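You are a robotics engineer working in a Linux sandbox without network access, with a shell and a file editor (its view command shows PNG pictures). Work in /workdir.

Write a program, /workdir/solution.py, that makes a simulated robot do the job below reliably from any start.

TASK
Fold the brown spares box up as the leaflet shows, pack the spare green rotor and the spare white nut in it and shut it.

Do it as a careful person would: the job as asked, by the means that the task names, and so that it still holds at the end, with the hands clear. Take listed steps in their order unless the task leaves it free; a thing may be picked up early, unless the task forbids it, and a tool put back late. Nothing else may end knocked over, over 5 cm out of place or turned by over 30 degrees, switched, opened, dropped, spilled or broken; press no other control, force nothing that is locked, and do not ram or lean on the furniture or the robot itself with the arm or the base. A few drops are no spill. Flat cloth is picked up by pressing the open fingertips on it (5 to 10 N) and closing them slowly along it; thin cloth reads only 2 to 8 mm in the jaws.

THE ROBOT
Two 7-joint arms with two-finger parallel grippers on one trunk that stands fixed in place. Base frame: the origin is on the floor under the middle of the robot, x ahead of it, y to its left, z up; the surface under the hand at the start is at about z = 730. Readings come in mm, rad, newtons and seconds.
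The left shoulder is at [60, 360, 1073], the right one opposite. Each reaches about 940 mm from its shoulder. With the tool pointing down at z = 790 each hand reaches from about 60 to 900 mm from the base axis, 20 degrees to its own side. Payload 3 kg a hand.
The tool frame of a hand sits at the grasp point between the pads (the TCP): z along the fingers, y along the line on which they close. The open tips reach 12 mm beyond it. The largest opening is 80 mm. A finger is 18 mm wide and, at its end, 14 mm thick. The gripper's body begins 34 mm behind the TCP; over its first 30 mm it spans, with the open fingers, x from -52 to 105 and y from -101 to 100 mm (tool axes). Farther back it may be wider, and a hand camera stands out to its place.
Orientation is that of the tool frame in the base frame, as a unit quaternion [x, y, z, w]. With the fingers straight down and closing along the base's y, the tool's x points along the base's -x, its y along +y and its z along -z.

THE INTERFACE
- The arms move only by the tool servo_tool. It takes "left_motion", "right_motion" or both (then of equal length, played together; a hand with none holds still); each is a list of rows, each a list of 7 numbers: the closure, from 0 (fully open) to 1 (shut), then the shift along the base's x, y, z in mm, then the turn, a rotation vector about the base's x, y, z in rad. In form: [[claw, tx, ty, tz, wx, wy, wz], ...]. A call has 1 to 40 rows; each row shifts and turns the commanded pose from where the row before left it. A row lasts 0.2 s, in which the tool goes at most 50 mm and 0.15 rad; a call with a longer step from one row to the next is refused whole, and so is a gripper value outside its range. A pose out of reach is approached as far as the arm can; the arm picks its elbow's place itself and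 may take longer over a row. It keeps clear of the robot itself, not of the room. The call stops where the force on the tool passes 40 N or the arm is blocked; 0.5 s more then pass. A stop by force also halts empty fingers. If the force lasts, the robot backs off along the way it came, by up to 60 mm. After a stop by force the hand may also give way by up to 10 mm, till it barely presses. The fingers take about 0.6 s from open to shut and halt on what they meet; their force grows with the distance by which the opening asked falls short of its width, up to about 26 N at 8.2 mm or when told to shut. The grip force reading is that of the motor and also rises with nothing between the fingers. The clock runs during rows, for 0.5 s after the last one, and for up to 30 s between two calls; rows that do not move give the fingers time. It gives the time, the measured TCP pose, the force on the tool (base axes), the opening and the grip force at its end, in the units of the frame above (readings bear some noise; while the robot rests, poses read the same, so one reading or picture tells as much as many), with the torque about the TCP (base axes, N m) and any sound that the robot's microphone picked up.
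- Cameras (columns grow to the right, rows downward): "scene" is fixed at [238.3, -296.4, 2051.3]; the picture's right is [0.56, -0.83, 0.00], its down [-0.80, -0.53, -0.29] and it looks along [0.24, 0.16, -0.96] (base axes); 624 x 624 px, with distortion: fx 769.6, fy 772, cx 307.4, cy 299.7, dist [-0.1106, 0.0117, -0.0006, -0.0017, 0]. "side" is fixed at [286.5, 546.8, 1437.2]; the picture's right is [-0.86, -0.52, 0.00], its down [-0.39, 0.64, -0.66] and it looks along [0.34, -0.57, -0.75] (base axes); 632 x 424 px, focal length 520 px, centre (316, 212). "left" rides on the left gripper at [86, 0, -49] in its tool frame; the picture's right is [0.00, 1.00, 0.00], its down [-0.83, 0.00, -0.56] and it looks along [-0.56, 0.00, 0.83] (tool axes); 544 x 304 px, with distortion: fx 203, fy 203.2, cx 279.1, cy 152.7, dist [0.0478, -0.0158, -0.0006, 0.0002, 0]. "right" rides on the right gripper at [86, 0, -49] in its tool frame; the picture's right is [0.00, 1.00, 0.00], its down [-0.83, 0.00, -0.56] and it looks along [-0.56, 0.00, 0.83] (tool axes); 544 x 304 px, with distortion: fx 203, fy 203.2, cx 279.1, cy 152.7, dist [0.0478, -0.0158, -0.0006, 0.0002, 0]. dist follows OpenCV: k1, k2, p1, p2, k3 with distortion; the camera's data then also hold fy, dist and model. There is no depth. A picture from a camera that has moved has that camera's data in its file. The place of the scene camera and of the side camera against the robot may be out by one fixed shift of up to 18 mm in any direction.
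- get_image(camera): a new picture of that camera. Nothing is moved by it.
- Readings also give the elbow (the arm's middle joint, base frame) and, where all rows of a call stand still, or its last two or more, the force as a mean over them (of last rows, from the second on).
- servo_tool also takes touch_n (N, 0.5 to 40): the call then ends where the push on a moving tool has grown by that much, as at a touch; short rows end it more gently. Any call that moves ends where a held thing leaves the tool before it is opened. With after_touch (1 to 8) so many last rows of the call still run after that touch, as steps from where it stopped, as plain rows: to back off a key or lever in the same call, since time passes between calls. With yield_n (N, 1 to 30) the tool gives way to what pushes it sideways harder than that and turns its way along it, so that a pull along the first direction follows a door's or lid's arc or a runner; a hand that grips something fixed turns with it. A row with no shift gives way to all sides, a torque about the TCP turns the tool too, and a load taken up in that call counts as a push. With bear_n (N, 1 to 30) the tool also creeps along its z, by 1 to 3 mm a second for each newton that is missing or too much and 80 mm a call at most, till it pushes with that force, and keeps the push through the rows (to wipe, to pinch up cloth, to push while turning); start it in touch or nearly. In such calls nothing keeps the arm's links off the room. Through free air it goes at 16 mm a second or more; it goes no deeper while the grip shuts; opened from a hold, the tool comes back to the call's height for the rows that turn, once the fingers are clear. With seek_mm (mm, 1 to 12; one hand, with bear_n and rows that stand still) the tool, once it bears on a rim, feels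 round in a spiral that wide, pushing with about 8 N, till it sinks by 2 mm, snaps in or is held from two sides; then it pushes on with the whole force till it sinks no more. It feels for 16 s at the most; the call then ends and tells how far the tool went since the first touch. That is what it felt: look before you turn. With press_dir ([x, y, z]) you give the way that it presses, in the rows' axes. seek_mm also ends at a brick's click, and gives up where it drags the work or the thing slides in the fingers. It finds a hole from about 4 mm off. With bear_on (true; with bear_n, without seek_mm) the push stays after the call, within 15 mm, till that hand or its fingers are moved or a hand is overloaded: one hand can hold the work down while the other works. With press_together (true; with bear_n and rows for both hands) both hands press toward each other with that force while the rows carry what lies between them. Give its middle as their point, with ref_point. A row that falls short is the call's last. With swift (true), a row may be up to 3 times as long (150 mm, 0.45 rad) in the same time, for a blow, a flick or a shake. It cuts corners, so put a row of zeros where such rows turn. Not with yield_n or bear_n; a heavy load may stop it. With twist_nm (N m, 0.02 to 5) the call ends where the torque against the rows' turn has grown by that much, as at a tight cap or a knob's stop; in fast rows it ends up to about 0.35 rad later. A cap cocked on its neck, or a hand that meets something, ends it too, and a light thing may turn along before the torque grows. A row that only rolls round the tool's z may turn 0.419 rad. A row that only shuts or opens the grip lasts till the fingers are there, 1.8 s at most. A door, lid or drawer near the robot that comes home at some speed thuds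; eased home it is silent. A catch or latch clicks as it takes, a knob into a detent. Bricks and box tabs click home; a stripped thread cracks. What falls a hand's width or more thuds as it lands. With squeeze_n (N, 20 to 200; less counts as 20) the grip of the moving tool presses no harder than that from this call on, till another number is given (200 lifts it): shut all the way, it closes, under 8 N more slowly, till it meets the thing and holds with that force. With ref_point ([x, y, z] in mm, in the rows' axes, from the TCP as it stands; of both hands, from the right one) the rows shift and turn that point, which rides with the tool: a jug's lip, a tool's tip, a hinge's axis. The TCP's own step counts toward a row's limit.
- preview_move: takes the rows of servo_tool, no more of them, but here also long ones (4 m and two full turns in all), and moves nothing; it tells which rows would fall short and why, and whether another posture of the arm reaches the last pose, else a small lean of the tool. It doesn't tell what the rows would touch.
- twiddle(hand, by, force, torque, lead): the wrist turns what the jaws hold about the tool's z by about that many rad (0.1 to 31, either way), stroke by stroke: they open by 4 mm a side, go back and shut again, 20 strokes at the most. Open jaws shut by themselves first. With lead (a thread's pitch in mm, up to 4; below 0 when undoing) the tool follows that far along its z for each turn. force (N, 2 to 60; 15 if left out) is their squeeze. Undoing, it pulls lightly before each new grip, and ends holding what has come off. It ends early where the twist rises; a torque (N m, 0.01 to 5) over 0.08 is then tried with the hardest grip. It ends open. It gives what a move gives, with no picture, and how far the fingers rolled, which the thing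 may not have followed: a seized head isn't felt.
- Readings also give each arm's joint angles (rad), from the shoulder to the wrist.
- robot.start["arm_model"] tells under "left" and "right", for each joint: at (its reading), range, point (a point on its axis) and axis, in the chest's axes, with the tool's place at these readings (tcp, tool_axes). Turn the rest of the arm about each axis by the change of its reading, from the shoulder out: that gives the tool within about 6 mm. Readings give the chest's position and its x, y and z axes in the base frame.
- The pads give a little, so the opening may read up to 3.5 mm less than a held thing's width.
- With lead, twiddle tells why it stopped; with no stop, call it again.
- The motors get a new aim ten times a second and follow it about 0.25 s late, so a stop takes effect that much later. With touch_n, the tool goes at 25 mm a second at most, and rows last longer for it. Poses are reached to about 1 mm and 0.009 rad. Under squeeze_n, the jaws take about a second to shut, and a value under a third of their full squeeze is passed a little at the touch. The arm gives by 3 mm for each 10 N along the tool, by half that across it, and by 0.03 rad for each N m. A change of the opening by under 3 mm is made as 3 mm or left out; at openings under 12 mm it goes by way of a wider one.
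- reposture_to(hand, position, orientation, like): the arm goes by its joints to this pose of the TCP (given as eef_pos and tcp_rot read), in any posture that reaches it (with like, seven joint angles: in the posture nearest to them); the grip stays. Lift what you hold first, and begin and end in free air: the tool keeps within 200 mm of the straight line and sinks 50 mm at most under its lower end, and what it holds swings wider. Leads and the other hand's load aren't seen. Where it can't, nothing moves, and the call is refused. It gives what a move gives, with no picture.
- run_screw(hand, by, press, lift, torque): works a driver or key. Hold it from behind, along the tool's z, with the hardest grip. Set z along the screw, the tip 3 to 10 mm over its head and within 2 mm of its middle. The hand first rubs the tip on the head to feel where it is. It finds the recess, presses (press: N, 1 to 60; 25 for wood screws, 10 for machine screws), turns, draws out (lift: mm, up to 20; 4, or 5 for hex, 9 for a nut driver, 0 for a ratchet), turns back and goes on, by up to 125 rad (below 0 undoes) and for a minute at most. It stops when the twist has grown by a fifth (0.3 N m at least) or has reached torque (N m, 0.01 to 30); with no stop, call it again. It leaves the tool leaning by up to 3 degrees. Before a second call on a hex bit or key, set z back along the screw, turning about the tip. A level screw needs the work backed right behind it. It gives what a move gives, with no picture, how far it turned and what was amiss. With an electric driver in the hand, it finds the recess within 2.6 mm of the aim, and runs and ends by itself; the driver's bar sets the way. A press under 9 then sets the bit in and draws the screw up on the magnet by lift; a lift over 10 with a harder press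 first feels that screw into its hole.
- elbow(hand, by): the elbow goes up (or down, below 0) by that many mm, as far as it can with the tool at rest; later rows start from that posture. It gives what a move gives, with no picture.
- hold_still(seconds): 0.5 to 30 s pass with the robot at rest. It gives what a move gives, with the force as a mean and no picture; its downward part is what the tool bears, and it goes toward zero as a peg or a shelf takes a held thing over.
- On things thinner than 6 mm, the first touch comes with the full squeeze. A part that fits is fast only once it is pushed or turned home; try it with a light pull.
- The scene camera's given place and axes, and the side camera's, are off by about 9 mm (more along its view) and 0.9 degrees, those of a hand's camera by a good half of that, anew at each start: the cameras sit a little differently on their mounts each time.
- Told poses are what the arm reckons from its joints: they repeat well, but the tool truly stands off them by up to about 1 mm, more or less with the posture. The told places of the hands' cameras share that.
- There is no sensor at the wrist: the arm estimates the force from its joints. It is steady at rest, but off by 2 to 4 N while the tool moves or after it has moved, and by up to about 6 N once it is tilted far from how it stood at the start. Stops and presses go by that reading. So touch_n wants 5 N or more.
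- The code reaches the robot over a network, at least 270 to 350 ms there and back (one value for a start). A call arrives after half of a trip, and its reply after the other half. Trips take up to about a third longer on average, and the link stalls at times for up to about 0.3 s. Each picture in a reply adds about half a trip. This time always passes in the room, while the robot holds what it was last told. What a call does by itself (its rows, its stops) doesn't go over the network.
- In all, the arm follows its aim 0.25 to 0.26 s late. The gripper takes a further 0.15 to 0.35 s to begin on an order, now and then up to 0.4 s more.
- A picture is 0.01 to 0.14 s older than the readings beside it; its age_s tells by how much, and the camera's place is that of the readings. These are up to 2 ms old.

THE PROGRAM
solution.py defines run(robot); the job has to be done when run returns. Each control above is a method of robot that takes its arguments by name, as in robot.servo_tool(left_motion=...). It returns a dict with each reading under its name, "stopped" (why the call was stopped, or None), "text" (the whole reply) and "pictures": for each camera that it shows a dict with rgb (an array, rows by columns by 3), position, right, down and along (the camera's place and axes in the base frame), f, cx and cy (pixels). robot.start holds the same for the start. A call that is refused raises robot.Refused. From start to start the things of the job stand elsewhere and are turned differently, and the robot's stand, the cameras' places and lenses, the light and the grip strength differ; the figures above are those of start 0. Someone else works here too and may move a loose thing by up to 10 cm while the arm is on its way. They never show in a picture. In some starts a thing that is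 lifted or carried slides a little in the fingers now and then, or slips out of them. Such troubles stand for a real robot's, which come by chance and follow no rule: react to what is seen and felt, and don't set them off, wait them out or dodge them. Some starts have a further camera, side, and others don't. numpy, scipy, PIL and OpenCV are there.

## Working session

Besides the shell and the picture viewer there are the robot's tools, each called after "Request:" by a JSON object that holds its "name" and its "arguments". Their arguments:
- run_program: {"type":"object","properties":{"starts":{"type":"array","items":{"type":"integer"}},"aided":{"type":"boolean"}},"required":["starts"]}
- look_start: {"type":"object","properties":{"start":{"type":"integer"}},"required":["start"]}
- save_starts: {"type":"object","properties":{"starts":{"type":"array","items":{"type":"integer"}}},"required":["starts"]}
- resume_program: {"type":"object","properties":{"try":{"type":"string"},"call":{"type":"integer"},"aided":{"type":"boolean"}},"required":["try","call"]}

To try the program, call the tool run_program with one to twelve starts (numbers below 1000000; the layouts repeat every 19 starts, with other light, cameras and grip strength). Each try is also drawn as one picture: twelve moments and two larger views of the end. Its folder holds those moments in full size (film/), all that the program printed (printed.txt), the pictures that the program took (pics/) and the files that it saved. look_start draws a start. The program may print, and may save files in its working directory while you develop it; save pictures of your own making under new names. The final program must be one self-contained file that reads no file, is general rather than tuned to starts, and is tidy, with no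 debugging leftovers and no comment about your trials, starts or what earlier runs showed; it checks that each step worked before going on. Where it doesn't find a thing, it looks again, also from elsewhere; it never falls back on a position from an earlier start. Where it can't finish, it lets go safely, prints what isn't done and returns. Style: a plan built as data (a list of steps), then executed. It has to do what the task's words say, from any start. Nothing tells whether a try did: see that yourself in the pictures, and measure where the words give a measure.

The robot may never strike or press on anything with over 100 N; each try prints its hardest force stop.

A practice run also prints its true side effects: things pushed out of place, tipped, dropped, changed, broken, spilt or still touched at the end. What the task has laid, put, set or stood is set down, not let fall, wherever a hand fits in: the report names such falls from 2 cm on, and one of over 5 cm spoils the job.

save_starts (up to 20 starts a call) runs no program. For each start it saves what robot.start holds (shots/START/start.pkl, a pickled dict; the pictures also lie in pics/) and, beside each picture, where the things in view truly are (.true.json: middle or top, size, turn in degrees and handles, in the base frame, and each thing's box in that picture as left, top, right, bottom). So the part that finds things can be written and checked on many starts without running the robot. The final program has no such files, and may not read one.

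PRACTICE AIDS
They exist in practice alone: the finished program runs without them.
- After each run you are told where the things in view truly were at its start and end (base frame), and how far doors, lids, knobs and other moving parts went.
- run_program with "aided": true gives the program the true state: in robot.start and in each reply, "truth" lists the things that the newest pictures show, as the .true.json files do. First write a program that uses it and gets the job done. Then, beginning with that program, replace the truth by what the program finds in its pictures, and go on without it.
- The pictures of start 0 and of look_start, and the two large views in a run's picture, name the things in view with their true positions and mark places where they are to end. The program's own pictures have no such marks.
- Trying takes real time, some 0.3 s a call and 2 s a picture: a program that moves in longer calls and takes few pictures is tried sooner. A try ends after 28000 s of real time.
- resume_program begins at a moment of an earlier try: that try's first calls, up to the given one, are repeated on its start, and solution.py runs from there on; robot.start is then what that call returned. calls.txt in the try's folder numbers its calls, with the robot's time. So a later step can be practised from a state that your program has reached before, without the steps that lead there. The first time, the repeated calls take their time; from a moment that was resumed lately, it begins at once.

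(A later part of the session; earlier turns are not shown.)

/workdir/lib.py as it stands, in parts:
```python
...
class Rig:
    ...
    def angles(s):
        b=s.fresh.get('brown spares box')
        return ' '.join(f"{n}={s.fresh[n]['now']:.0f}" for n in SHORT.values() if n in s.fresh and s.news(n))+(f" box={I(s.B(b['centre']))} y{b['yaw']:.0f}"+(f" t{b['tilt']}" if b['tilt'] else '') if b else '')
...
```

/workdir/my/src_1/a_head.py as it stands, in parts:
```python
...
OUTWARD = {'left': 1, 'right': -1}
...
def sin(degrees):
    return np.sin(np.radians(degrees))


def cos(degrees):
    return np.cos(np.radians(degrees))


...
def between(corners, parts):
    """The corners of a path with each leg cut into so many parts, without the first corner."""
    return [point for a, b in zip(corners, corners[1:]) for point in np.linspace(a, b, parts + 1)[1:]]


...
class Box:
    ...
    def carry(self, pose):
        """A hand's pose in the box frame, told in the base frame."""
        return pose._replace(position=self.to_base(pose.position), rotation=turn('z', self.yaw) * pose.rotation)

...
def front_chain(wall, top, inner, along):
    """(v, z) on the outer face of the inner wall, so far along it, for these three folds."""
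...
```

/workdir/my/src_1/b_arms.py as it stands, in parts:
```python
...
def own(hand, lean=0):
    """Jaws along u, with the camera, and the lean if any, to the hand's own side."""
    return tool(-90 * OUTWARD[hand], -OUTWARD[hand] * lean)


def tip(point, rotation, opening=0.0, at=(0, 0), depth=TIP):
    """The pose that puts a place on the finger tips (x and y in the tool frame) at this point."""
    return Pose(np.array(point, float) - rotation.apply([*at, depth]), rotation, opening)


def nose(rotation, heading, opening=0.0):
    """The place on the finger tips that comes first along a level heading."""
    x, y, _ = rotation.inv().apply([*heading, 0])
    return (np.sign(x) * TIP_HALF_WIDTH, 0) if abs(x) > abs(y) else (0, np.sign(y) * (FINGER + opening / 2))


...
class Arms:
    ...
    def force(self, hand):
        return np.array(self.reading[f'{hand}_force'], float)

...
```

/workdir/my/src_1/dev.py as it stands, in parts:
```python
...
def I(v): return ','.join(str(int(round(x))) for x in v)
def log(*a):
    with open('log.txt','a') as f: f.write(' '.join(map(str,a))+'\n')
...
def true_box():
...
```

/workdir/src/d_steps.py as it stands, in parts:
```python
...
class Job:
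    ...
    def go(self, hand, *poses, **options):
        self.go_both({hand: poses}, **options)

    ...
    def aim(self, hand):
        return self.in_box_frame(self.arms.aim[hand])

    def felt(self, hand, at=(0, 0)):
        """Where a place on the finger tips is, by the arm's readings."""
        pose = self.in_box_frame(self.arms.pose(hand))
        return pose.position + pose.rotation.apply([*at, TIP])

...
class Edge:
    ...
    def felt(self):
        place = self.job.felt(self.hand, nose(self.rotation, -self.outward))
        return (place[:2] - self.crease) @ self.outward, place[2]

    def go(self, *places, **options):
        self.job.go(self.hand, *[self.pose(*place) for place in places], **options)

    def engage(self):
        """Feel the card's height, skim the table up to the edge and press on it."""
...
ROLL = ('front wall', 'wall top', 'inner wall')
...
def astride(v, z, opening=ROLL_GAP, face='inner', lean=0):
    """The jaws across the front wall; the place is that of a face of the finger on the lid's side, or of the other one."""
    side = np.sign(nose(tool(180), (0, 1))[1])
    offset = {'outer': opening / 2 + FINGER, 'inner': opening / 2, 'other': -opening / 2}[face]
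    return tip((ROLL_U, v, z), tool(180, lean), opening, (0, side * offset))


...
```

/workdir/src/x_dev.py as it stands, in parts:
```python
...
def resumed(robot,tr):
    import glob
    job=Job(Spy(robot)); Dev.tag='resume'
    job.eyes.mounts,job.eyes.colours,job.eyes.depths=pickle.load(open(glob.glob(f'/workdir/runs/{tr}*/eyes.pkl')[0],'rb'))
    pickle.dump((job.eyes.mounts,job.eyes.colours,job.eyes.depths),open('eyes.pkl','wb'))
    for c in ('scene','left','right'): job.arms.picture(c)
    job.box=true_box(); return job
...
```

```bash
cd /workdir && awk '/== roll/,/^>>/' runs/088_start10/log.txt | cut -c1-140 | head -16;  awk '/== roll/,/== turn the back/' runs/088_start7/log.txt | sed -n '/astride\|roll_front_wall\|press/p' | cut -c1-150 | head -42
```

```text
== roll the front wall over the ears
  reposture
[315] reach  L -17,120,23 e 0,0,0 F -3,1,1 | box=2,0 y0
[317] press  L -18,121,15 e 1,-1,9 F -2,5,27 | box=2,0 y0
  reposture
[323] reach  R -1,-186,21 e -1,0,0 F 0,0,1 | box=2,0 y0
[324] engage  R -1,-186,15 e -1,0,3 F -2,-2,11 | box=2,0 y0
[326] engage  R 0,-214,14 e 0,0,0 F -2,-1,0 | box=2,0 y0
[327] engage  R 0,-214,13 e 0,0,0 F -1,-1,0 | box=2,0 y0
[328] engage  R 0,-214,13 e 0,0,1 F -1,-1,0 | box=2,0 y0
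[329] engage  R 0,-214,12 e 0,0,1 F -1,0,0 | box=2,0 y0
[331] engage  R 0,-205,13 e 0,0,1 F -1,0,-1 | box=2,0 y0
[332] engage  R 0,-204,12 e 0,-1,0 F 0,-2,0 | box=2,0 y0
[333] engage  R 0,-203,12 e 0,-2,0 F -1,-5,0 | box=2,0 y0
[336] lift_front_wall  R 0,-186,66 e 0,-2,0 F 2,-6,1 | FW=22 WT=12 IW=10 LS=80
[338] lift_front_wall  R 0,-214,20 e 0,0,1 F 0,1,0 | FW=4 WT=-1 IW=-1
[310] press  L -18,120,15 e 1,-1,10 F -2,4,22 |
[356] roll_front_wall  R 50,-71,38 e 0,0,4 F -2,0,10 w42.3 | WT=98 IW=31 RF=90
[360] roll_front_wall  (l F 0,1,20) R 49,-83,21 e -1,-1,1 F -3,-1,4 w17.1 | WT=75 IW=94 RS=88
[362] roll_front_wall  R 49,-86,21 e -1,-1,1 F 0,2,2 w9.3 | FW=90 WT=72 IW=108 LF=90
[364] press  R 49,-86,21 e 2,1,11 F -2,-1,19 w9.3 |
[365] press  R 49,-86,20 e 3,1,14 F -2,-1,26 w9.3 |
[368] roll_front_wall  R 49,-86,21 e 2,1,14 F -1,1,2 w22.2 | WT=75 IW=104
[368] roll_front_wall  R 49,-85,20 e -1,0,0 F -1,2,3 w22.2 |
[371] roll_front_wall  R 49,-86,20 e -1,-1,0 F -1,0,2 w9.3 |
[372] press  R 50,-86,20 e 2,1,10 F -2,-2,20 w9.3 | WT=76
[374] press  R 50,-86,20 e 3,1,15 F -1,-2,27 w9.3 |
[376] roll_front_wall  R 49,-86,20 e 3,1,15 F -1,2,3 w22.2 | IW=102
[377] roll_front_wall  R 49,-86,21 e -1,0,1 F -1,1,2 w22.2 |
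[379] roll_front_wall  R 50,-86,20 e 0,-1,0 F 0,-2,1 w9.3 | WT=78
[381] press  R 50,-86,20 e 2,1,10 F 1,-1,18 w9.3 |
[382] press  R 50,-86,20 e 4,2,16 F 1,-3,28 w9.3 |
[383] press  R 50,-86,20 e 5,2,18 F 1,-3,32 w9.3 |
[386] roll_front_wall  R 50,-86,20 e 5,2,18 F 0,1,1 w22.2 | WT=80 IW=99
[387] roll_front_wall  R 50,-86,20 e 0,0,0 F -1,0,0 w22.2 |
[420] press  L -19,120,15 e 1,-1,9 F -4,3,22 |
[431] roll_front_wall  R 50,-70,34 e 0,1,1 F -1,0,1 w42.3 |
[434] roll_front_wall  R 49,-81,20 e -1,1,1 F 0,0,2 w12.6 | box=0,4 y0
[436] roll_front_wall  R 49,-83,20 e -1,2,1 F -1,4,1 w9.3 | box=0,3 y0
[437] press  (l F 0,2,20) R 49,-83,20 e 2,4,10 F -1,3,19 w9.3 | box=0,3 y0
[438] press  R 49,-83,20 e 2,4,13 F -1,4,24 w9.3 | box=0,3 y0
[441] roll_front_wall  R 49,-84,21 e 2,4,14 F -2,1,2 w22.2 | box=0,3 y0
[442] roll_front_wall  R 49,-85,21 e -1,0,1 F -3,1,2 w22.2 | box=0,3 y0
```

```bash
cd /workdir && awk '/== roll/,/^>>/' runs/088_start10/log.txt | cut -c1-140 | sed -n 17,36p; echo;  awk '/== roll/,/== turn the back/' runs/088_start7/log.txt | grep -B3 -A2 heard | cut -c1-150;  awk '/== roll/,/== turn the back/' runs/088_start13/log.txt | grep -B5 -A2 heard | cut -c1-150; my/C 32 088_start7; grep -m3 -E "press|reach" runs/088_start7/log.txt | cut -c1-80; sed -n 8,16p runs/088_start7/calls.txt | tr '\n' ';'
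```

```text
[341] lift_front_wall  R 49,-237,16 e -1,-1,1 F 0,0,-1 w44.4 |
[343] lift_front_wall  R 49,-225,32 e -1,-3,1 F 1,-6,1 w43.4 | FW=11 WT=2 IW=2 box=2,0 y0
[348] push_front_wall_over  R 50,-96,95 e 0,0,1 F 0,0,1 w44.4 | FW=5 WT=26 IW=-1 box=2,0 y0
[350] push_front_wall_over  R 50,-82,64 e 0,0,1 F -1,1,1 w44.4 | box=2,0 y0
[352] push_front_wall_over  R 49,-77,57 e -1,0,1 F -1,-1,0 w44.4 | box=2,0 y0
[353] push_front_wall_over  R 49,-77,63 e -1,0,1 F 0,1,0 w44.4 | box=2,0 y0
[355] push_front_wall_over  R 49,-81,63 e -1,0,1 F 0,1,-1 w44.4 | box=2,0 y0
[357] push_front_wall_over  R 50,-81,63 e 0,0,1 F 0,1,0 w44.4 | box=2,0 y0
[359] push_front_wall_over  R 49,-81,63 e -1,0,1 F -1,-1,-1 w44.4 | box=2,0 y0
[360] push_front_wall_over  R 50,-69,63 e 0,0,0 F -1,2,1 w44.4 | box=2,0 y0
[362] push_front_wall_over  R 50,-68,63 e 0,0,1 F -1,2,1 w60.5 | box=2,0 y0
[364] push_front_wall_over  R 50,-72,48 e 0,0,0 F 0,0,0 w57.4 | box=2,0 y0
[366] roll_front_wall  R 49,-72,35 e -1,-1,1 F 0,0,-1 w42.5 | box=2,0 y0
[369] roll_front_wall  R 49,-81,20 e -1,0,1 F -1,0,-1 w13.4 | box=2,0 y0 R:body-RF-1
[371] roll_front_wall  R 49,-85,20 e -1,0,1 F -1,2,-1 | box=2,0 y0 R:body-RF-0
[372] press  R 48,-87,15 e 0,0,5 F -3,0,9 | FW=4 RS=75 RF=55 box=2,0 y0 R:body-RF-3 R:cam-RF-2
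[373] press  R 48,-87,15 e 2,1,11 F -4,-1,23 | box=2,0 y0 R:body-RF-3 R:cam-RF-2
[376] roll_front_wall  R 48,-86,15 e 2,2,11 F -1,2,2 w21.6 | FW=2 RS=73 RF=53 box=2,0 y0 R:body-RF-3 R:cam-RF-2
[377] roll_front_wall  R 49,-86,20 e -1,0,1 F -1,0,0 w22.1 | FW=5 box=2,0 y0
[379] roll_front_wall  R 49,-86,21 e -1,0,1 F -1,0,0 | box=2,0 y0

[420] press  L -19,120,15 e 1,-1,9 F -4,3,22 |
  reposture
[425] reach  R 50,-96,40 e 0,0,0 F -1,1,2 |
[428] gather_front_wall  R 49,-81,51 e -1,0,0 F -2,2,2 w44.4 heard: click, click | ELBOW-447
[430] gather_front_wall  R 50,-71,45 e 0,-1,0 F -2,2,2 w48.3 |
[431] roll_front_wall  R 50,-70,34 e 0,1,1 F -1,0,1 w42.3 |
[361] roll_front_wall  (l F -1,1,1) R 50,-87,20 e 0,-1,1 F -2,1,0 w9.2 stopped in row 1 (left hand): the force on the tool passed its limit at 40 N |
[363] roll_front_wall  L -18,120,15 e 1,-1,9 F -5,2,22 |
[365] roll_front_wall  R 50,-86,20 e 0,-1,1 F -3,-1,3 w9.2 |
[366] press  R 50,-86,20 e 3,1,10 F 0,0,19 w9.2 |
[367] press  R 50,-86,20 e 4,2,17 F -1,-2,34 w9.2 | WT=79
[370] roll_front_wall  R 48,-85,17 e 3,3,14 F 2,0,28 w22.4 heard: click, click | WT=90 IW=89 R:body-FW-0 R:body-WT-0 R:body-IW-0
[371] roll_front_wall  R 49,-85,20 e -1,1,0 F -2,1,-1 w22.4 |
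[372] lift_off  L -19,200,125 e 0,-1,0 F -2,1,1 R 50,-85,125 e 0,0,0 F -2,2,1 w22.4 |
15 32.0 s servo_tool
[22] reach  R 55,-23,24 e 0,0,-1 F -1,2,3 |
[24] press  R 54,-23,17 e 2,0,10 F -2,1,20 |
[25] press  R 54,-23,17 e 3,1,12 F -2,2,25 |
8 15.9 s get_image;9 20.9 s reposture_to;10 22.4 s servo_tool;11 24.3 s servo_tool;12 25.3 s servo_tool;13 28.2 s reposture_to;14 30.6 s servo_tool;15 32.0 s servo_tool;16 33.8 s servo_tool;
```

```bash
cd /workdir && my/C 343 088_start10; cat > src/t.py <<'E'
def chain(job):
    t=true_box(); A=[t.angles[n] for n in ROLL]
    e=front_chain(*A,49.5); f=job.felt('right',nose(job.aim('right').rotation,(0,1),44))
    log('     chain',I(A),'edge',I(e),'tip',I(f[1:]))
def run(robot):
    job=resumed(robot,'088_start10'); job.arms.aim['right']=job.box.carry(astride(-186,20,face='outer'))._replace(position=job.arms.aim['right'].position+(0,3,-1))
    def behind(wall, top, inner, back=0):
        steep = wall + top + inner < 90
        place = front_chain(wall, top, inner, 49.5) - (0, 5) if steep else front_chain(wall, top, inner, 44.5)
        return astride(*(place + 2 * np.array([cos(wall), -sin(wall)]) - (back, 0)), face='outer')
    chain(job)
    way = [(11,2,2),(15, 12, 10), (21, 19, 14), (28, 32, 14), (35, 44, 14), (48, 46, 14), (60, 46, 14)]
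    for p in between(way,2):
        job.go('right',behind(*p),step=10); chain(job)
E
./B t
```

```text
159 342.8 s servo_tool
```

Request:
{"name": "resume_program", "arguments": {"try": "088_start10", "call": 159, "aided": true}}

```text
start 10: the program ran to its end; ended at 359 s after 15 calls; force stops 1, the hardest at 40 N; side effects: spares box is still touched; spares box inner is still touched; spares box lid is still touched; picture: runs/089_start10/film.png
truly, at the start (base frame, mm): brown spares box middle [409.0, -62.0, 731.0], turned -19.0 degrees; spare green rotor middle [390.0, -334.0, 746.0], turned 105.0 degrees; brown spares box inside top [410.0, -60.0, 733.0], turned -19.0 degrees; spare white nut middle [481.0, -363.0, 743.0], turned 75.0 degrees; brown spares box right side middle [524.0, -101.0, 731.0], turned to 0.0 degrees (shut 90.0, open 0.0); brown spares box right back ear middle [560.0, 6.0, 731.0], turned to 0.0 degrees (shut 90.0, open 0.0); brown spares box back wall middle [446.0, 45.0, 731.0], turned to -0.0 degrees (shut 90.0, open 0.0); brown spares box front wall middle [373.0, -169.0, 731.0], turned to -0.0 degrees (shut 90.0, open 0.0); brown spares box right front ear middle [486.0, -210.0, 731.0], turned to -0.0 degrees (shut 90.0, open 0.0); grey tray middle [421.0, -348.0, 735.0], turned 75.0 degrees; brown spares box right lid wing middle [587.0, 115.0, 731.0], turned to 0.0 degrees (shut 90.0, open 0.0); brown spares box lid middle [481.0, 147.0, 731.0], turned to 0.0 degrees (shut 90.0, open 0.0); brown spares box left side middle [295.0, -23.0, 731.0], turned to 0.0 degrees (shut 90.0, open 0.0); brown spares box left back ear middle [332.0, 84.0, 731.0], turned to 0.0 degrees (shut 90.0, open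 0.0); brown spares box wall top middle [364.0, -195.0, 731.0], turned to -0.0 degrees (shut 90.0, open 0.0); brown spares box inner wall middle [355.0, -221.0, 731.0], turned to 0.0 degrees (shut 90.0, open 0.0)
truly, at the end (base frame, mm): brown spares box middle [460.0, -2.0, 731.0], turned 0.0 degrees; spare green rotor middle [390.0, -334.0, 746.0], turned 105.0 degrees; brown spares box inside top [460.0, 0.0, 733.0], turned 0.0 degrees; spare white nut middle [481.0, -363.0, 743.0], turned 75.0 degrees; brown spares box back wall middle [460.0, 111.0, 731.0], turned to -0.0 degrees (shut 90.0, open 0.0); brown spares box inner wall middle [459.0, -103.0, 798.0], turned to 9.9 degrees (shut 90.0, open 0.0); brown spares box wall top middle [459.0, -116.0, 775.0], turned to 55.5 degrees (shut 90.0, open 0.0); brown spares box right front ear middle [541.0, -96.0, 765.0], turned to 72.9 degrees (shut 90.0, open 0.0); brown spares box left back ear middle [347.0, 108.0, 753.0], turned to -26.8 degrees (shut 90.0, open 0.0); brown spares box front wall middle [459.0, -104.0, 752.0], turned to 56.0 degrees (shut 90.0, open 0.0); brown spares box lid middle [460.0, 219.0, 731.0], turned to 0.0 degrees (shut 90.0, open 0.0); brown spares box right back ear middle [569.0, 110.0, 752.0], turned to -4.4 degrees (shut 90.0, open 0.0); brown spares box left lid wing middle [350.0, 223.0, 732.0], turned to 0.2 degrees (shut 90.0, open 0.0); brown spares box left front ear middle [386.0, -92.0, 761.0], turned to 80.4 degrees (shut 90.0, open 0.0); brown spares box left side middle [358.0, -1.0, 755.0], turned to 79.1 degrees (shut 90.0, open 0.0); brown spares box right side middle [567.0, -2.0, 753.0], turned to 63.5 degrees (shut 90.0, open 0.0)
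truly, parts that move: brown spares box right side turns from 90 (shut) to 0 (open) degrees: 0 at the start, 0 to 140.7 on the way, 63.5 at the end; brown spares box right back ear turns from 90 (shut) to 0 (open) degrees: 0 at the start, -10.4 to 0.4 on the way, -4.4 at the end; brown spares box back wall turns from 90 (shut) to 0 (open) degrees: -0 at the start, -0 to 0.1 on the way, -0 at the end; brown spares box front wall turns from 90 (shut) to 0 (open) degrees: -0 at the start, -0 to 56 on the way, 56 at the end; brown spares box right front ear turns from 90 (shut) to 0 (open) degrees: -0 at the start, -10.4 to 113.3 on the way, 72.9 at the end; brown spares box right lid wing turns from 90 (shut) to 0 (open) degrees: 0 at the start, 0 to 0.1 on the way, 0.1 at the end; brown spares box lid turns from 90 (shut) to 0 (open) degrees: 0 at the start, 0 to 0.3 on the way, 0 at the end; brown spares box left side turns from 90 (shut) to 0 (open) degrees: 0 at the start, 0 to 150.1 on the way, 79.1 at the end
```

```bash
cd /workdir && my/L | sed -e 's/|.*//' | tail -n +2 | cut -c1-70 | paste - - | cut -c1-150
```

```text
     chain 11,2,2 edge -191,23 tip -189,21	[346] run  (l F -2,5,26) R 48,-223,41 e -2,-2,0 F -3,-3,-1 w43.9 
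     chain 14,4,4 edge -189,33 tip -187,29	[347] run  R 49,-218,52 e -1,-2,1 F -5,-3,0 w43.7 
     chain 18,8,7 edge -184,44 tip -182,41	[348] run  R 49,-213,61 e -1,-2,1 F -2,-5,1 w43.7 
     chain 21,10,9 edge -179,53 tip -177,49	[349] run  R 49,-206,70 e -1,-2,1 F -4,-6,1 w43.7 
     chain 24,14,12 edge -172,62 tip -170,58	[350] run  R 49,-197,77 e -1,-2,1 F -1,-4,-1 w43.7 
     chain 24,24,14 edge -162,69 tip -161,65	[352] run  R 49,-185,83 e -1,0,0 F -1,-3,-3 w43.9 
     chain 25,37,14 edge -150,75 tip -149,71	[353] run  R 49,-175,88 e -1,-1,0 F -2,-2,-3 w43.9 
     chain 25,47,14 edge -140,78 tip -139,76	[354] run  R 50,-164,91 e 0,-1,0 F -3,-2,-2 w43.9 
     chain 30,54,11 edge -128,82 tip -128,79	[356] run  R 50,-153,96 e 0,0,1 F -1,-1,-1 w44.2 
     chain 38,55,11 edge -117,86 tip -117,84	[357] run  R 50,-143,99 e 0,0,1 F -1,-2,0 w44.2 
     chain 44,55,10 edge -107,89 tip -107,87	[358] run  R 50,-135,100 e 0,-1,2 F -1,-2,1 w44.2 
     chain 50,55,10 edge -98,90 tip -99,88	[359] run  R 50,-126,100 e 0,-1,1 F -4,-2,1 w44.2 
     chain 56,56,10 edge -89,91 tip -90,89	
```

```bash
cd /workdir && cat > src/t.py <<'E'
class Pad(Edge):
    def at(self): return (0, np.sign(nose(self.rotation, self.outward)[1]) * 40)
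    def pose(self, out, z):
        return tip((*(self.crease + out * self.outward), z), self.rotation, 80, at=self.at())
    def felt(self):
        place = self.job.felt(self.hand, self.at())
        return (place[:2] - self.crease) @ self.outward, place[2]
def run(robot):
    job=resumed(robot,'088_start7'); s=-1; worker='left'
    tilt=Rotation.from_rotvec(np.radians(2.5)*np.cross((0,0,1),(s,0,0)))
    e=Pad(job, worker, (96.5 * s, 45 * OUTWARD[worker]), (s, 0), 48.5, tilt*own(worker, 12))
    e.crease = e.crease + e.outward * e.engage()
    for a in (0,5,10,16,24,32,42,56):
        e.go((e.length - 2.3) * np.array([cos(a), sin(a)]) + (0, e.floor),step=10); log('    ',a,np.round(e.felt(),1))
    e.go((e.length + 10, e.length * sin(56)), step=20)
E
./B t
```

```text
(no output)
```

Request:
{"name": "resume_program", "arguments": {"try": "088_start7", "call": 12, "aided": true}}

```text
start 7: the program ran to its end; ended at 47 s after 18 calls; force stops 0; side effects: spares box is still touched; spares box right side is still touched; picture: runs/090_start7/film.png
truly, at the start (base frame, mm): brown spares box middle [641.0, -5.0, 731.0], turned 3.0 degrees; spare green rotor middle [570.0, -367.0, 746.0], turned 75.0 degrees; brown spares box inside top [641.0, -3.0, 733.0], turned 3.0 degrees; spare white nut middle [633.0, -439.0, 743.0], turned 45.0 degrees; brown spares box left back ear middle [514.0, 100.0, 731.0], turned to 0.0 degrees (shut 90.0, open 0.0); brown spares box left side middle [520.0, -12.0, 731.0], turned to 0.0 degrees (shut 90.0, open 0.0); brown spares box back wall middle [634.0, 108.0, 731.0], turned to -0.0 degrees (shut 90.0, open 0.0); brown spares box left lid wing middle [517.0, 212.0, 731.0], turned to 0.0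 degrees (shut 90.0, open 0.0); grey tray middle [590.0, -395.0, 735.0], turned 45.0 degrees; brown spares box left front ear middle [527.0, -127.0, 731.0], turned to -0.0 degrees (shut 90.0, open 0.0); brown spares box lid middle [627.0, 216.0, 731.0], turned to 0.0 degrees (shut 90.0, open 0.0); brown spares box front wall middle [647.0, -118.0, 731.0], turned to -0.0 degrees (shut 90.0, open 0.0); brown spares box wall top middle [649.0, -145.0, 731.0], turned to -0.0 degrees (shut 90.0, open 0.0); brown spares box inner wall middle [651.0, -172.0, 731.0], turned to 0.0 degrees (shut 90.0, open 0.0); brown spares box right back ear middle [754.0, 115.0, 731.0], turned to 0.0 degrees (shut 90.0, open 0.0); brown spares box right side middle [761.0, 2.0, 731.0], turned to 0.0 degrees (shut 90.0, open 0.0)
truly, at the end (base frame, mm): brown spares box middle [641.0, -5.0, 731.0], turned 3.0 degrees; spare green rotor middle [570.0, -367.0, 746.0], turned 75.0 degrees; brown spares box inside top [641.0, -3.0, 733.0], turned 3.0 degrees; spare white nut middle [633.0, -439.0, 743.0], turned 45.0 degrees; brown spares box left side middle [520.0, -12.0, 732.0], turned to 0.6 degrees (shut 90.0, open 0.0); brown spares box right side middle [761.0, 2.0, 731.0], turned to 0.0 degrees (shut 90.0, open 0.0); brown spares box left back ear middle [514.0, 101.0, 732.0], turned to 0.0 degrees (shut 90.0, open 0.0); brown spares box front wall middle [648.0, -118.0, 731.0], turned to 0.0 degrees (shut 90.0, open 0.0); brown spares box right front ear middle [768.0, -112.0, 732.0], turned to 0.0 degrees (shut 90.0, open 0.0); brown spares box wall top middle [649.0, -145.0, 732.0], turned to -0.0 degrees (shut 90.0, open 0.0); brown spares box back wall middle [634.0, 108.0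, 731.0], turned to 0.0 degrees (shut 90.0, open 0.0); brown spares box right back ear middle [754.0, 115.0, 731.0], turned to 0.0 degrees (shut 90.0, open 0.0); brown spares box inner wall middle [651.0, -172.0, 732.0], turned to -0.0 degrees (shut 90.0, open 0.0); brown spares box left front ear middle [527.0, -127.0, 732.0], turned to 0.0 degrees (shut 90.0, open 0.0); brown spares box left lid wing middle [517.0, 213.0, 732.0], turned to -0.0 degrees (shut 90.0, open 0.0); brown spares box lid middle [628.0, 216.0, 731.0], turned to -0.0 degrees (shut 90.0, open 0.0)
truly, parts that move: brown spares box left back ear turns from 90 (shut) to 0 (open) degrees: 0 at the start, 0 to 0 on the way, 0 at the end; brown spares box left side turns from 90 (shut) to 0 (open) degrees: 0 at the start, 0 to 3.4 on the way, 0.6 at the end; brown spares box back wall turns from 90 (shut) to 0 (open) degrees: -0 at the start, -0 to -0 on the way, 0 at the end; brown spares box left lid wing turns from 90 (shut) to 0 (open) degrees: 0 at the start, 0 to 0 on the way, -0 at the end; brown spares box left front ear turns from 90 (shut) to 0 (open) degrees: -0 at the start, -0 to -0 on the way, 0 at the end; brown spares box lid turns from 90 (shut) to 0 (open) degrees: 0 at the start, 0 to 0 on the way, -0 at the end; brown spares box front wall turns from 90 (shut) to 0 (open) degrees: -0 at the start, -0 to -0 on the way, 0 at the end; brown spares box wall top turns from 90 (shut) to 0 (open) degrees: -0 at the start, -0 to -0 on the way, -0 at the end
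```

```bash
cd /workdir && N=40 my/L | tail -n +2 | cut -c1-110 | awk '/^\[/{printf "\n%s",$0;next}{printf " %s",$0}'
```

```text
 t: 469.0 left_eef_pos: [471.3, -16.0, 846.5] left_tcp_rot: [0.674, 0.655, -0.246, 0.238] left_force: [-2.2, -0.8, 1.1] left_ft_torque: [0.16, -0.03, 0.2] left_gripper_width: 0.0 left_finger_force: 0.0 left_joint angles: [0.382, 0.387, 0.318, 2.267, 1.44, 0.436, -2.274] left_elbow: [229.3, 263.9, 1336.0] right_eef_pos: [467.7, -119.2, 838.1] right_tcp_rot: [-0.668, 0.688, 0.197, 0.204] right_force: [-0.6, 1.3, -2.3] right_ft_torque: [-0.02, 0.2, -0.04] right_gripper_width: 0.0 right_finger_force: 20.1 right_joint angles: [-0.885, 0.752, 1.07, 2.585, -0.635, 0.117, -0.881] right_elbow: [270.8, -504.1, 1276.9] left joints allow a turn about the tool's z of: [1.396, -4.363] the right forearm leant on something, up to 11 N chest position: [-0.2, 0.3, 1073.0] chest axes: [[1.0, 0.0, 0.0001], [0.0, 1.0, -0.0003], [-0.0001, 0.0003, 1.0]] stops so far: 2, the hardest at 47 N
[474]   L 0,83,266 e 0,0,0 F -3,0,0 the right forearm leant on something, up to 22 N | LS=89 RS=89 LB=88 RB=89
[480]   L 42,149,319 e -1,-1,-1 F -3,-1,1 the right forearm leant on something, up to 10 N |  box=0,0,1 y-2 
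```

```bash
cd /workdir && cat my/L; sed -i 's/ls -d\([^|]*\)|/ls -dt\1|/' my/L; cat > my/L <<'E'
#!/bin/bash
# newest log
d=$(ls -d /workdir/runs/*/ | sort | tail -${1:-1} | head -1); echo $d; tail -n ${N:-60} $d/log.txt
E
N=40 my/L | cut -c1-110 | awk '/^\[/{printf "\n%s",$0;next}{printf " %s",$0}'
```

```text
#!/bin/bash
d=$(ls -d /workdir/runs/* | tail -${N:-1} | head -1); echo $d; grep -v "reposture\|lift_off.*|$\|stand_back.*|$\|\] reach.*|$\|\] hover.*|$" $d/log.txt | cut -c1-${C:-200} | tail -${1:-200}
 /workdir/runs/090_start7/   reposture
[31] reach  L -84,48,23 e 0,1,1 F 1,1,0 (r F -2,3,25) |
[33] engage  L -84,47,18 e 0,0,4 F 0,1,12 |
[35] engage  L -112,48,18 e 0,0,0 F 1,-1,0 |
[36] engage  L -112,47,16 e 0,0,0 F 0,-1,0 |
[37] engage  L -105,47,16 e -2,0,0 F -5,0,0 |
[38] run  L -105,47,16 e -2,0,0 F -5,0,0 |      0 [48.4  3.1]
[39] run  L -105,47,19 e -2,0,-1 F -4,0,-3 | LS=3      5 [48.2  6.1]
[40] run  L -102,48,24 e 0,1,0 F 0,1,-1 | LS=1      10 [45.6 10.9]
[42] run  L -101,47,29 e 0,0,0 F 0,0,0 |      16 [44.8 15.5]
[42] run  L -99,48,35 e -1,0,0 F 1,0,-1 |      24 [42.8 21.8]
[44] run  L -96,47,41 e -1,0,0 F 0,0,-1 |      32 [39.8 27.7]
[45] run  L -91,47,47 e 0,0,1 F 0,-1,-1 |      42 [34.7 34.2]
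[46] run  L -83,47,54 e -1,0,0 F 1,-1,-1 |      56 [26.6 41.1]
[47] run  L -116,48,54 e 0,0,0 F 1,-2,-1 |
```

```bash
cd /workdir && cat > src/t.py <<'E'
class Pad(Edge):
    def at(self): return (0, np.sign(nose(self.rotation, self.outward)[1]) * 40)
    def pose(self, out, z):
        return tip((*(self.crease + out * self.outward), z), self.rotation, 80, at=self.at())
    def felt(self):
        place = self.job.felt(self.hand, self.at())
        return (place[:2] - self.crease) @ self.outward, place[2]
def trial(job,cls,rot,r):
    s=-1; worker='left'
    e=cls(job, worker, (96.5 * s, 45 * OUTWARD[worker]), (s, 0), 48.5, rot)
    e.crease = e.crease + e.outward * e.engage(); z0=e.felt()[1]; o=f'## {cls.__name__} r{r} z0 {z0:.1f}:'
    for a in (0,2,4,6,8,10):
        e.go((e.length - r) * np.array([cos(a), sin(a)]) + (0, e.floor),step=10); t=true_box().angles['near side']; f=e.felt(); F=job.arms.force(worker)
        o+=f' [{t:.1f} slip {f[1]-z0-48.5*sin(t):.1f} F{F[0]:.0f},{F[2]:.0f}]'
    log(o); e.go((e.length + 10, 12), step=20)
def run(robot):
    job=resumed(robot,'088_start7'); s=-1; worker='left'
    tilt=Rotation.from_rotvec(np.radians(2.5)*np.cross((0,0,1),(s,0,0)))
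    trial(job,Edge,own(worker,12),2.8)
    trial(job,Pad,tilt*own(worker,12),2.8)
    trial(job,Edge,own(worker,12),4)
    trial(job,Pad,tilt*own(worker,12),4)
E
./B t
```

```text
(no output)
```

Request:
{"name": "resume_program", "arguments": {"try": "088_start7", "call": 12, "aided": true}}

```text
start 7: the program ran to its end; ended at 105 s after 62 calls; force stops 0; side effects: spares box is still touched; spares box right side is still touched; picture: runs/091_start7/film.png
truly, at the start (base frame, mm): brown spares box middle [641.0, -5.0, 731.0], turned 3.0 degrees; spare green rotor middle [570.0, -367.0, 746.0], turned 75.0 degrees; brown spares box inside top [641.0, -3.0, 733.0], turned 3.0 degrees; spare white nut middle [633.0, -439.0, 743.0], turned 45.0 degrees; brown spares box left back ear middle [514.0, 100.0, 731.0], turned to 0.0 degrees (shut 90.0, open 0.0); brown spares box left side middle [520.0, -12.0, 731.0], turned to 0.0 degrees (shut 90.0, open 0.0); brown spares box back wall middle [634.0, 108.0, 731.0], turned to -0.0 degrees (shut 90.0, open 0.0); brown spares box left lid wing middle [517.0, 212.0, 731.0], turned to 0.0 degrees (shut 90.0, open 0.0); grey tray middle [590.0, -395.0, 735.0], turned 45.0 degrees; brown spares box left front ear middle [527.0, -127.0, 731.0], turned to -0.0 degrees (shut 90.0, open 0.0); brown spares box lid middle [627.0, 216.0, 731.0], turned to 0.0 degrees (shut 90.0, open 0.0); brown spares box front wall middle [647.0, -118.0, 731.0], turned to -0.0 degrees (shut 90.0, open 0.0); brown spares box wall top middle [649.0, -145.0, 731.0], turned to -0.0 degrees (shut 90.0, open 0.0); brown spares box inner wall middle [651.0, -172.0, 731.0], turned to 0.0 degrees (shut 90.0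, open 0.0); brown spares box right back ear middle [754.0, 115.0, 731.0], turned to 0.0 degrees (shut 90.0, open 0.0); brown spares box right side middle [761.0, 2.0, 731.0], turned to 0.0 degrees (shut 90.0, open 0.0)
truly, at the end (base frame, mm): brown spares box middle [642.0, -5.0, 731.0], turned 3.0 degrees; spare green rotor middle [570.0, -367.0, 746.0], turned 75.0 degrees; brown spares box inside top [642.0, -3.0, 733.0], turned 3.0 degrees; spare white nut middle [633.0, -439.0, 743.0], turned 45.0 degrees; brown spares box left side middle [522.0, -12.0, 732.0], turned to 0.3 degrees (shut 90.0, open 0.0); brown spares box left back ear middle [515.0, 101.0, 732.0], turned to 0.0 degrees (shut 90.0, open 0.0); brown spares box right side middle [762.0, 2.0, 731.0], turned to 0.0 degrees (shut 90.0, open 0.0); brown spares box front wall middle [648.0, -118.0, 731.0], turned to 0.0 degrees (shut 90.0, open 0.0); brown spares box right front ear middle [769.0, -113.0, 731.0], turned to 0.0 degrees (shut 90.0, open 0.0); brown spares box wall top middle [650.0, -145.0, 732.0], turned to -0.0 degrees (shut 90.0, open 0.0); brown spares box back wall middle [636.0, 108.0, 731.0], turned to 0.0 degrees (shut 90.0, open 0.0); brown spares box right back ear middle [756.0, 114.0, 731.0], turned to 0.0 degrees (shut 90.0, open 0.0); brown spares box inner wall middle [651.0, -172.0, 732.0], turned to -0.0 degrees (shut 90.0, open 0.0); brown spares box left front ear middle [528.0, -126.0, 732.0], turned to 0.0 degrees (shut 90.0, open 0.0); brown spares box left lid wing middle [519.0, 213.0, 732.0], turned to -0.0 degrees (shut 90.0, open 0.0); brown spares box lid middle [630.0, 216.0, 732.0], turned to -0.0 degrees (shut 90.0, open 0.0)
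truly, parts that move: brown spares box left back ear turns from 90 (shut) to 0 (open) degrees: 0 at the start, 0 to 0 on the way, 0 at the end; brown spares box left side turns from 90 (shut) to 0 (open) degrees: 0 at the start, 0 to 7.4 on the way, 0.3 at the end; brown spares box back wall turns from 90 (shut) to 0 (open) degrees: -0 at the start, -0 to -0 on the way, 0 at the end; brown spares box left lid wing turns from 90 (shut) to 0 (open) degrees: 0 at the start, 0 to 0 on the way, -0 at the end; brown spares box left front ear turns from 90 (shut) to 0 (open) degrees: -0 at the start, -0 to -0 on the way, 0 at the end; brown spares box lid turns from 90 (shut) to 0 (open) degrees: 0 at the start, 0 to 0 on the way, -0 at the end; brown spares box front wall turns from 90 (shut) to 0 (open) degrees: -0 at the start, -0 to -0 on the way, 0 at the end; brown spares box wall top turns from 90 (shut) to 0 (open) degrees: -0 at the start, -0 to -0 on the way, -0 at the end
```

```bash
cd /workdir && N=400 my/L | grep -E "##|stopped" | cut -c1-220
```

```text
## Edge r2.8 z0 2.7: [-0.0 slip 0.0 F-6,2] [0.3 slip 0.0 F-6,0] [2.3 slip -0.3 F-5,-1] [4.0 slip -0.1 F-4,-2] [6.3 slip -0.0 F-4,-2] [7.4 slip -0.1 F-4,-3]
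## Pad r2.8 z0 3.8: [-0.0 slip 0.1 F-7,0] [0.3 slip 0.0 F-7,-1] [2.2 slip -0.2 F-6,-2] [3.6 slip -0.3 F-6,-2] [5.7 slip -0.5 F-6,-3] [0.6 slip 6.5 F-0,-1]
## Edge r4 z0 3.2: [-0.0 slip 0.0 F-8,1] [0.4 slip 0.1 F-8,-1] [2.1 slip 0.1 F-8,-1] [4.1 slip 0.1 F-7,-2] [5.4 slip 0.1 F-7,-2] [7.1 slip 0.1 F-6,-3]
## Pad r4 z0 3.0: [-0.0 slip 0.0 F-8,1] [0.1 slip 0.0 F-8,-0] [1.9 slip 0.1 F-8,-0] [3.6 slip 0.2 F-7,-1] [5.1 slip 0.2 F-7,-2] [7.0 slip 0.2 F-7,-2]
```

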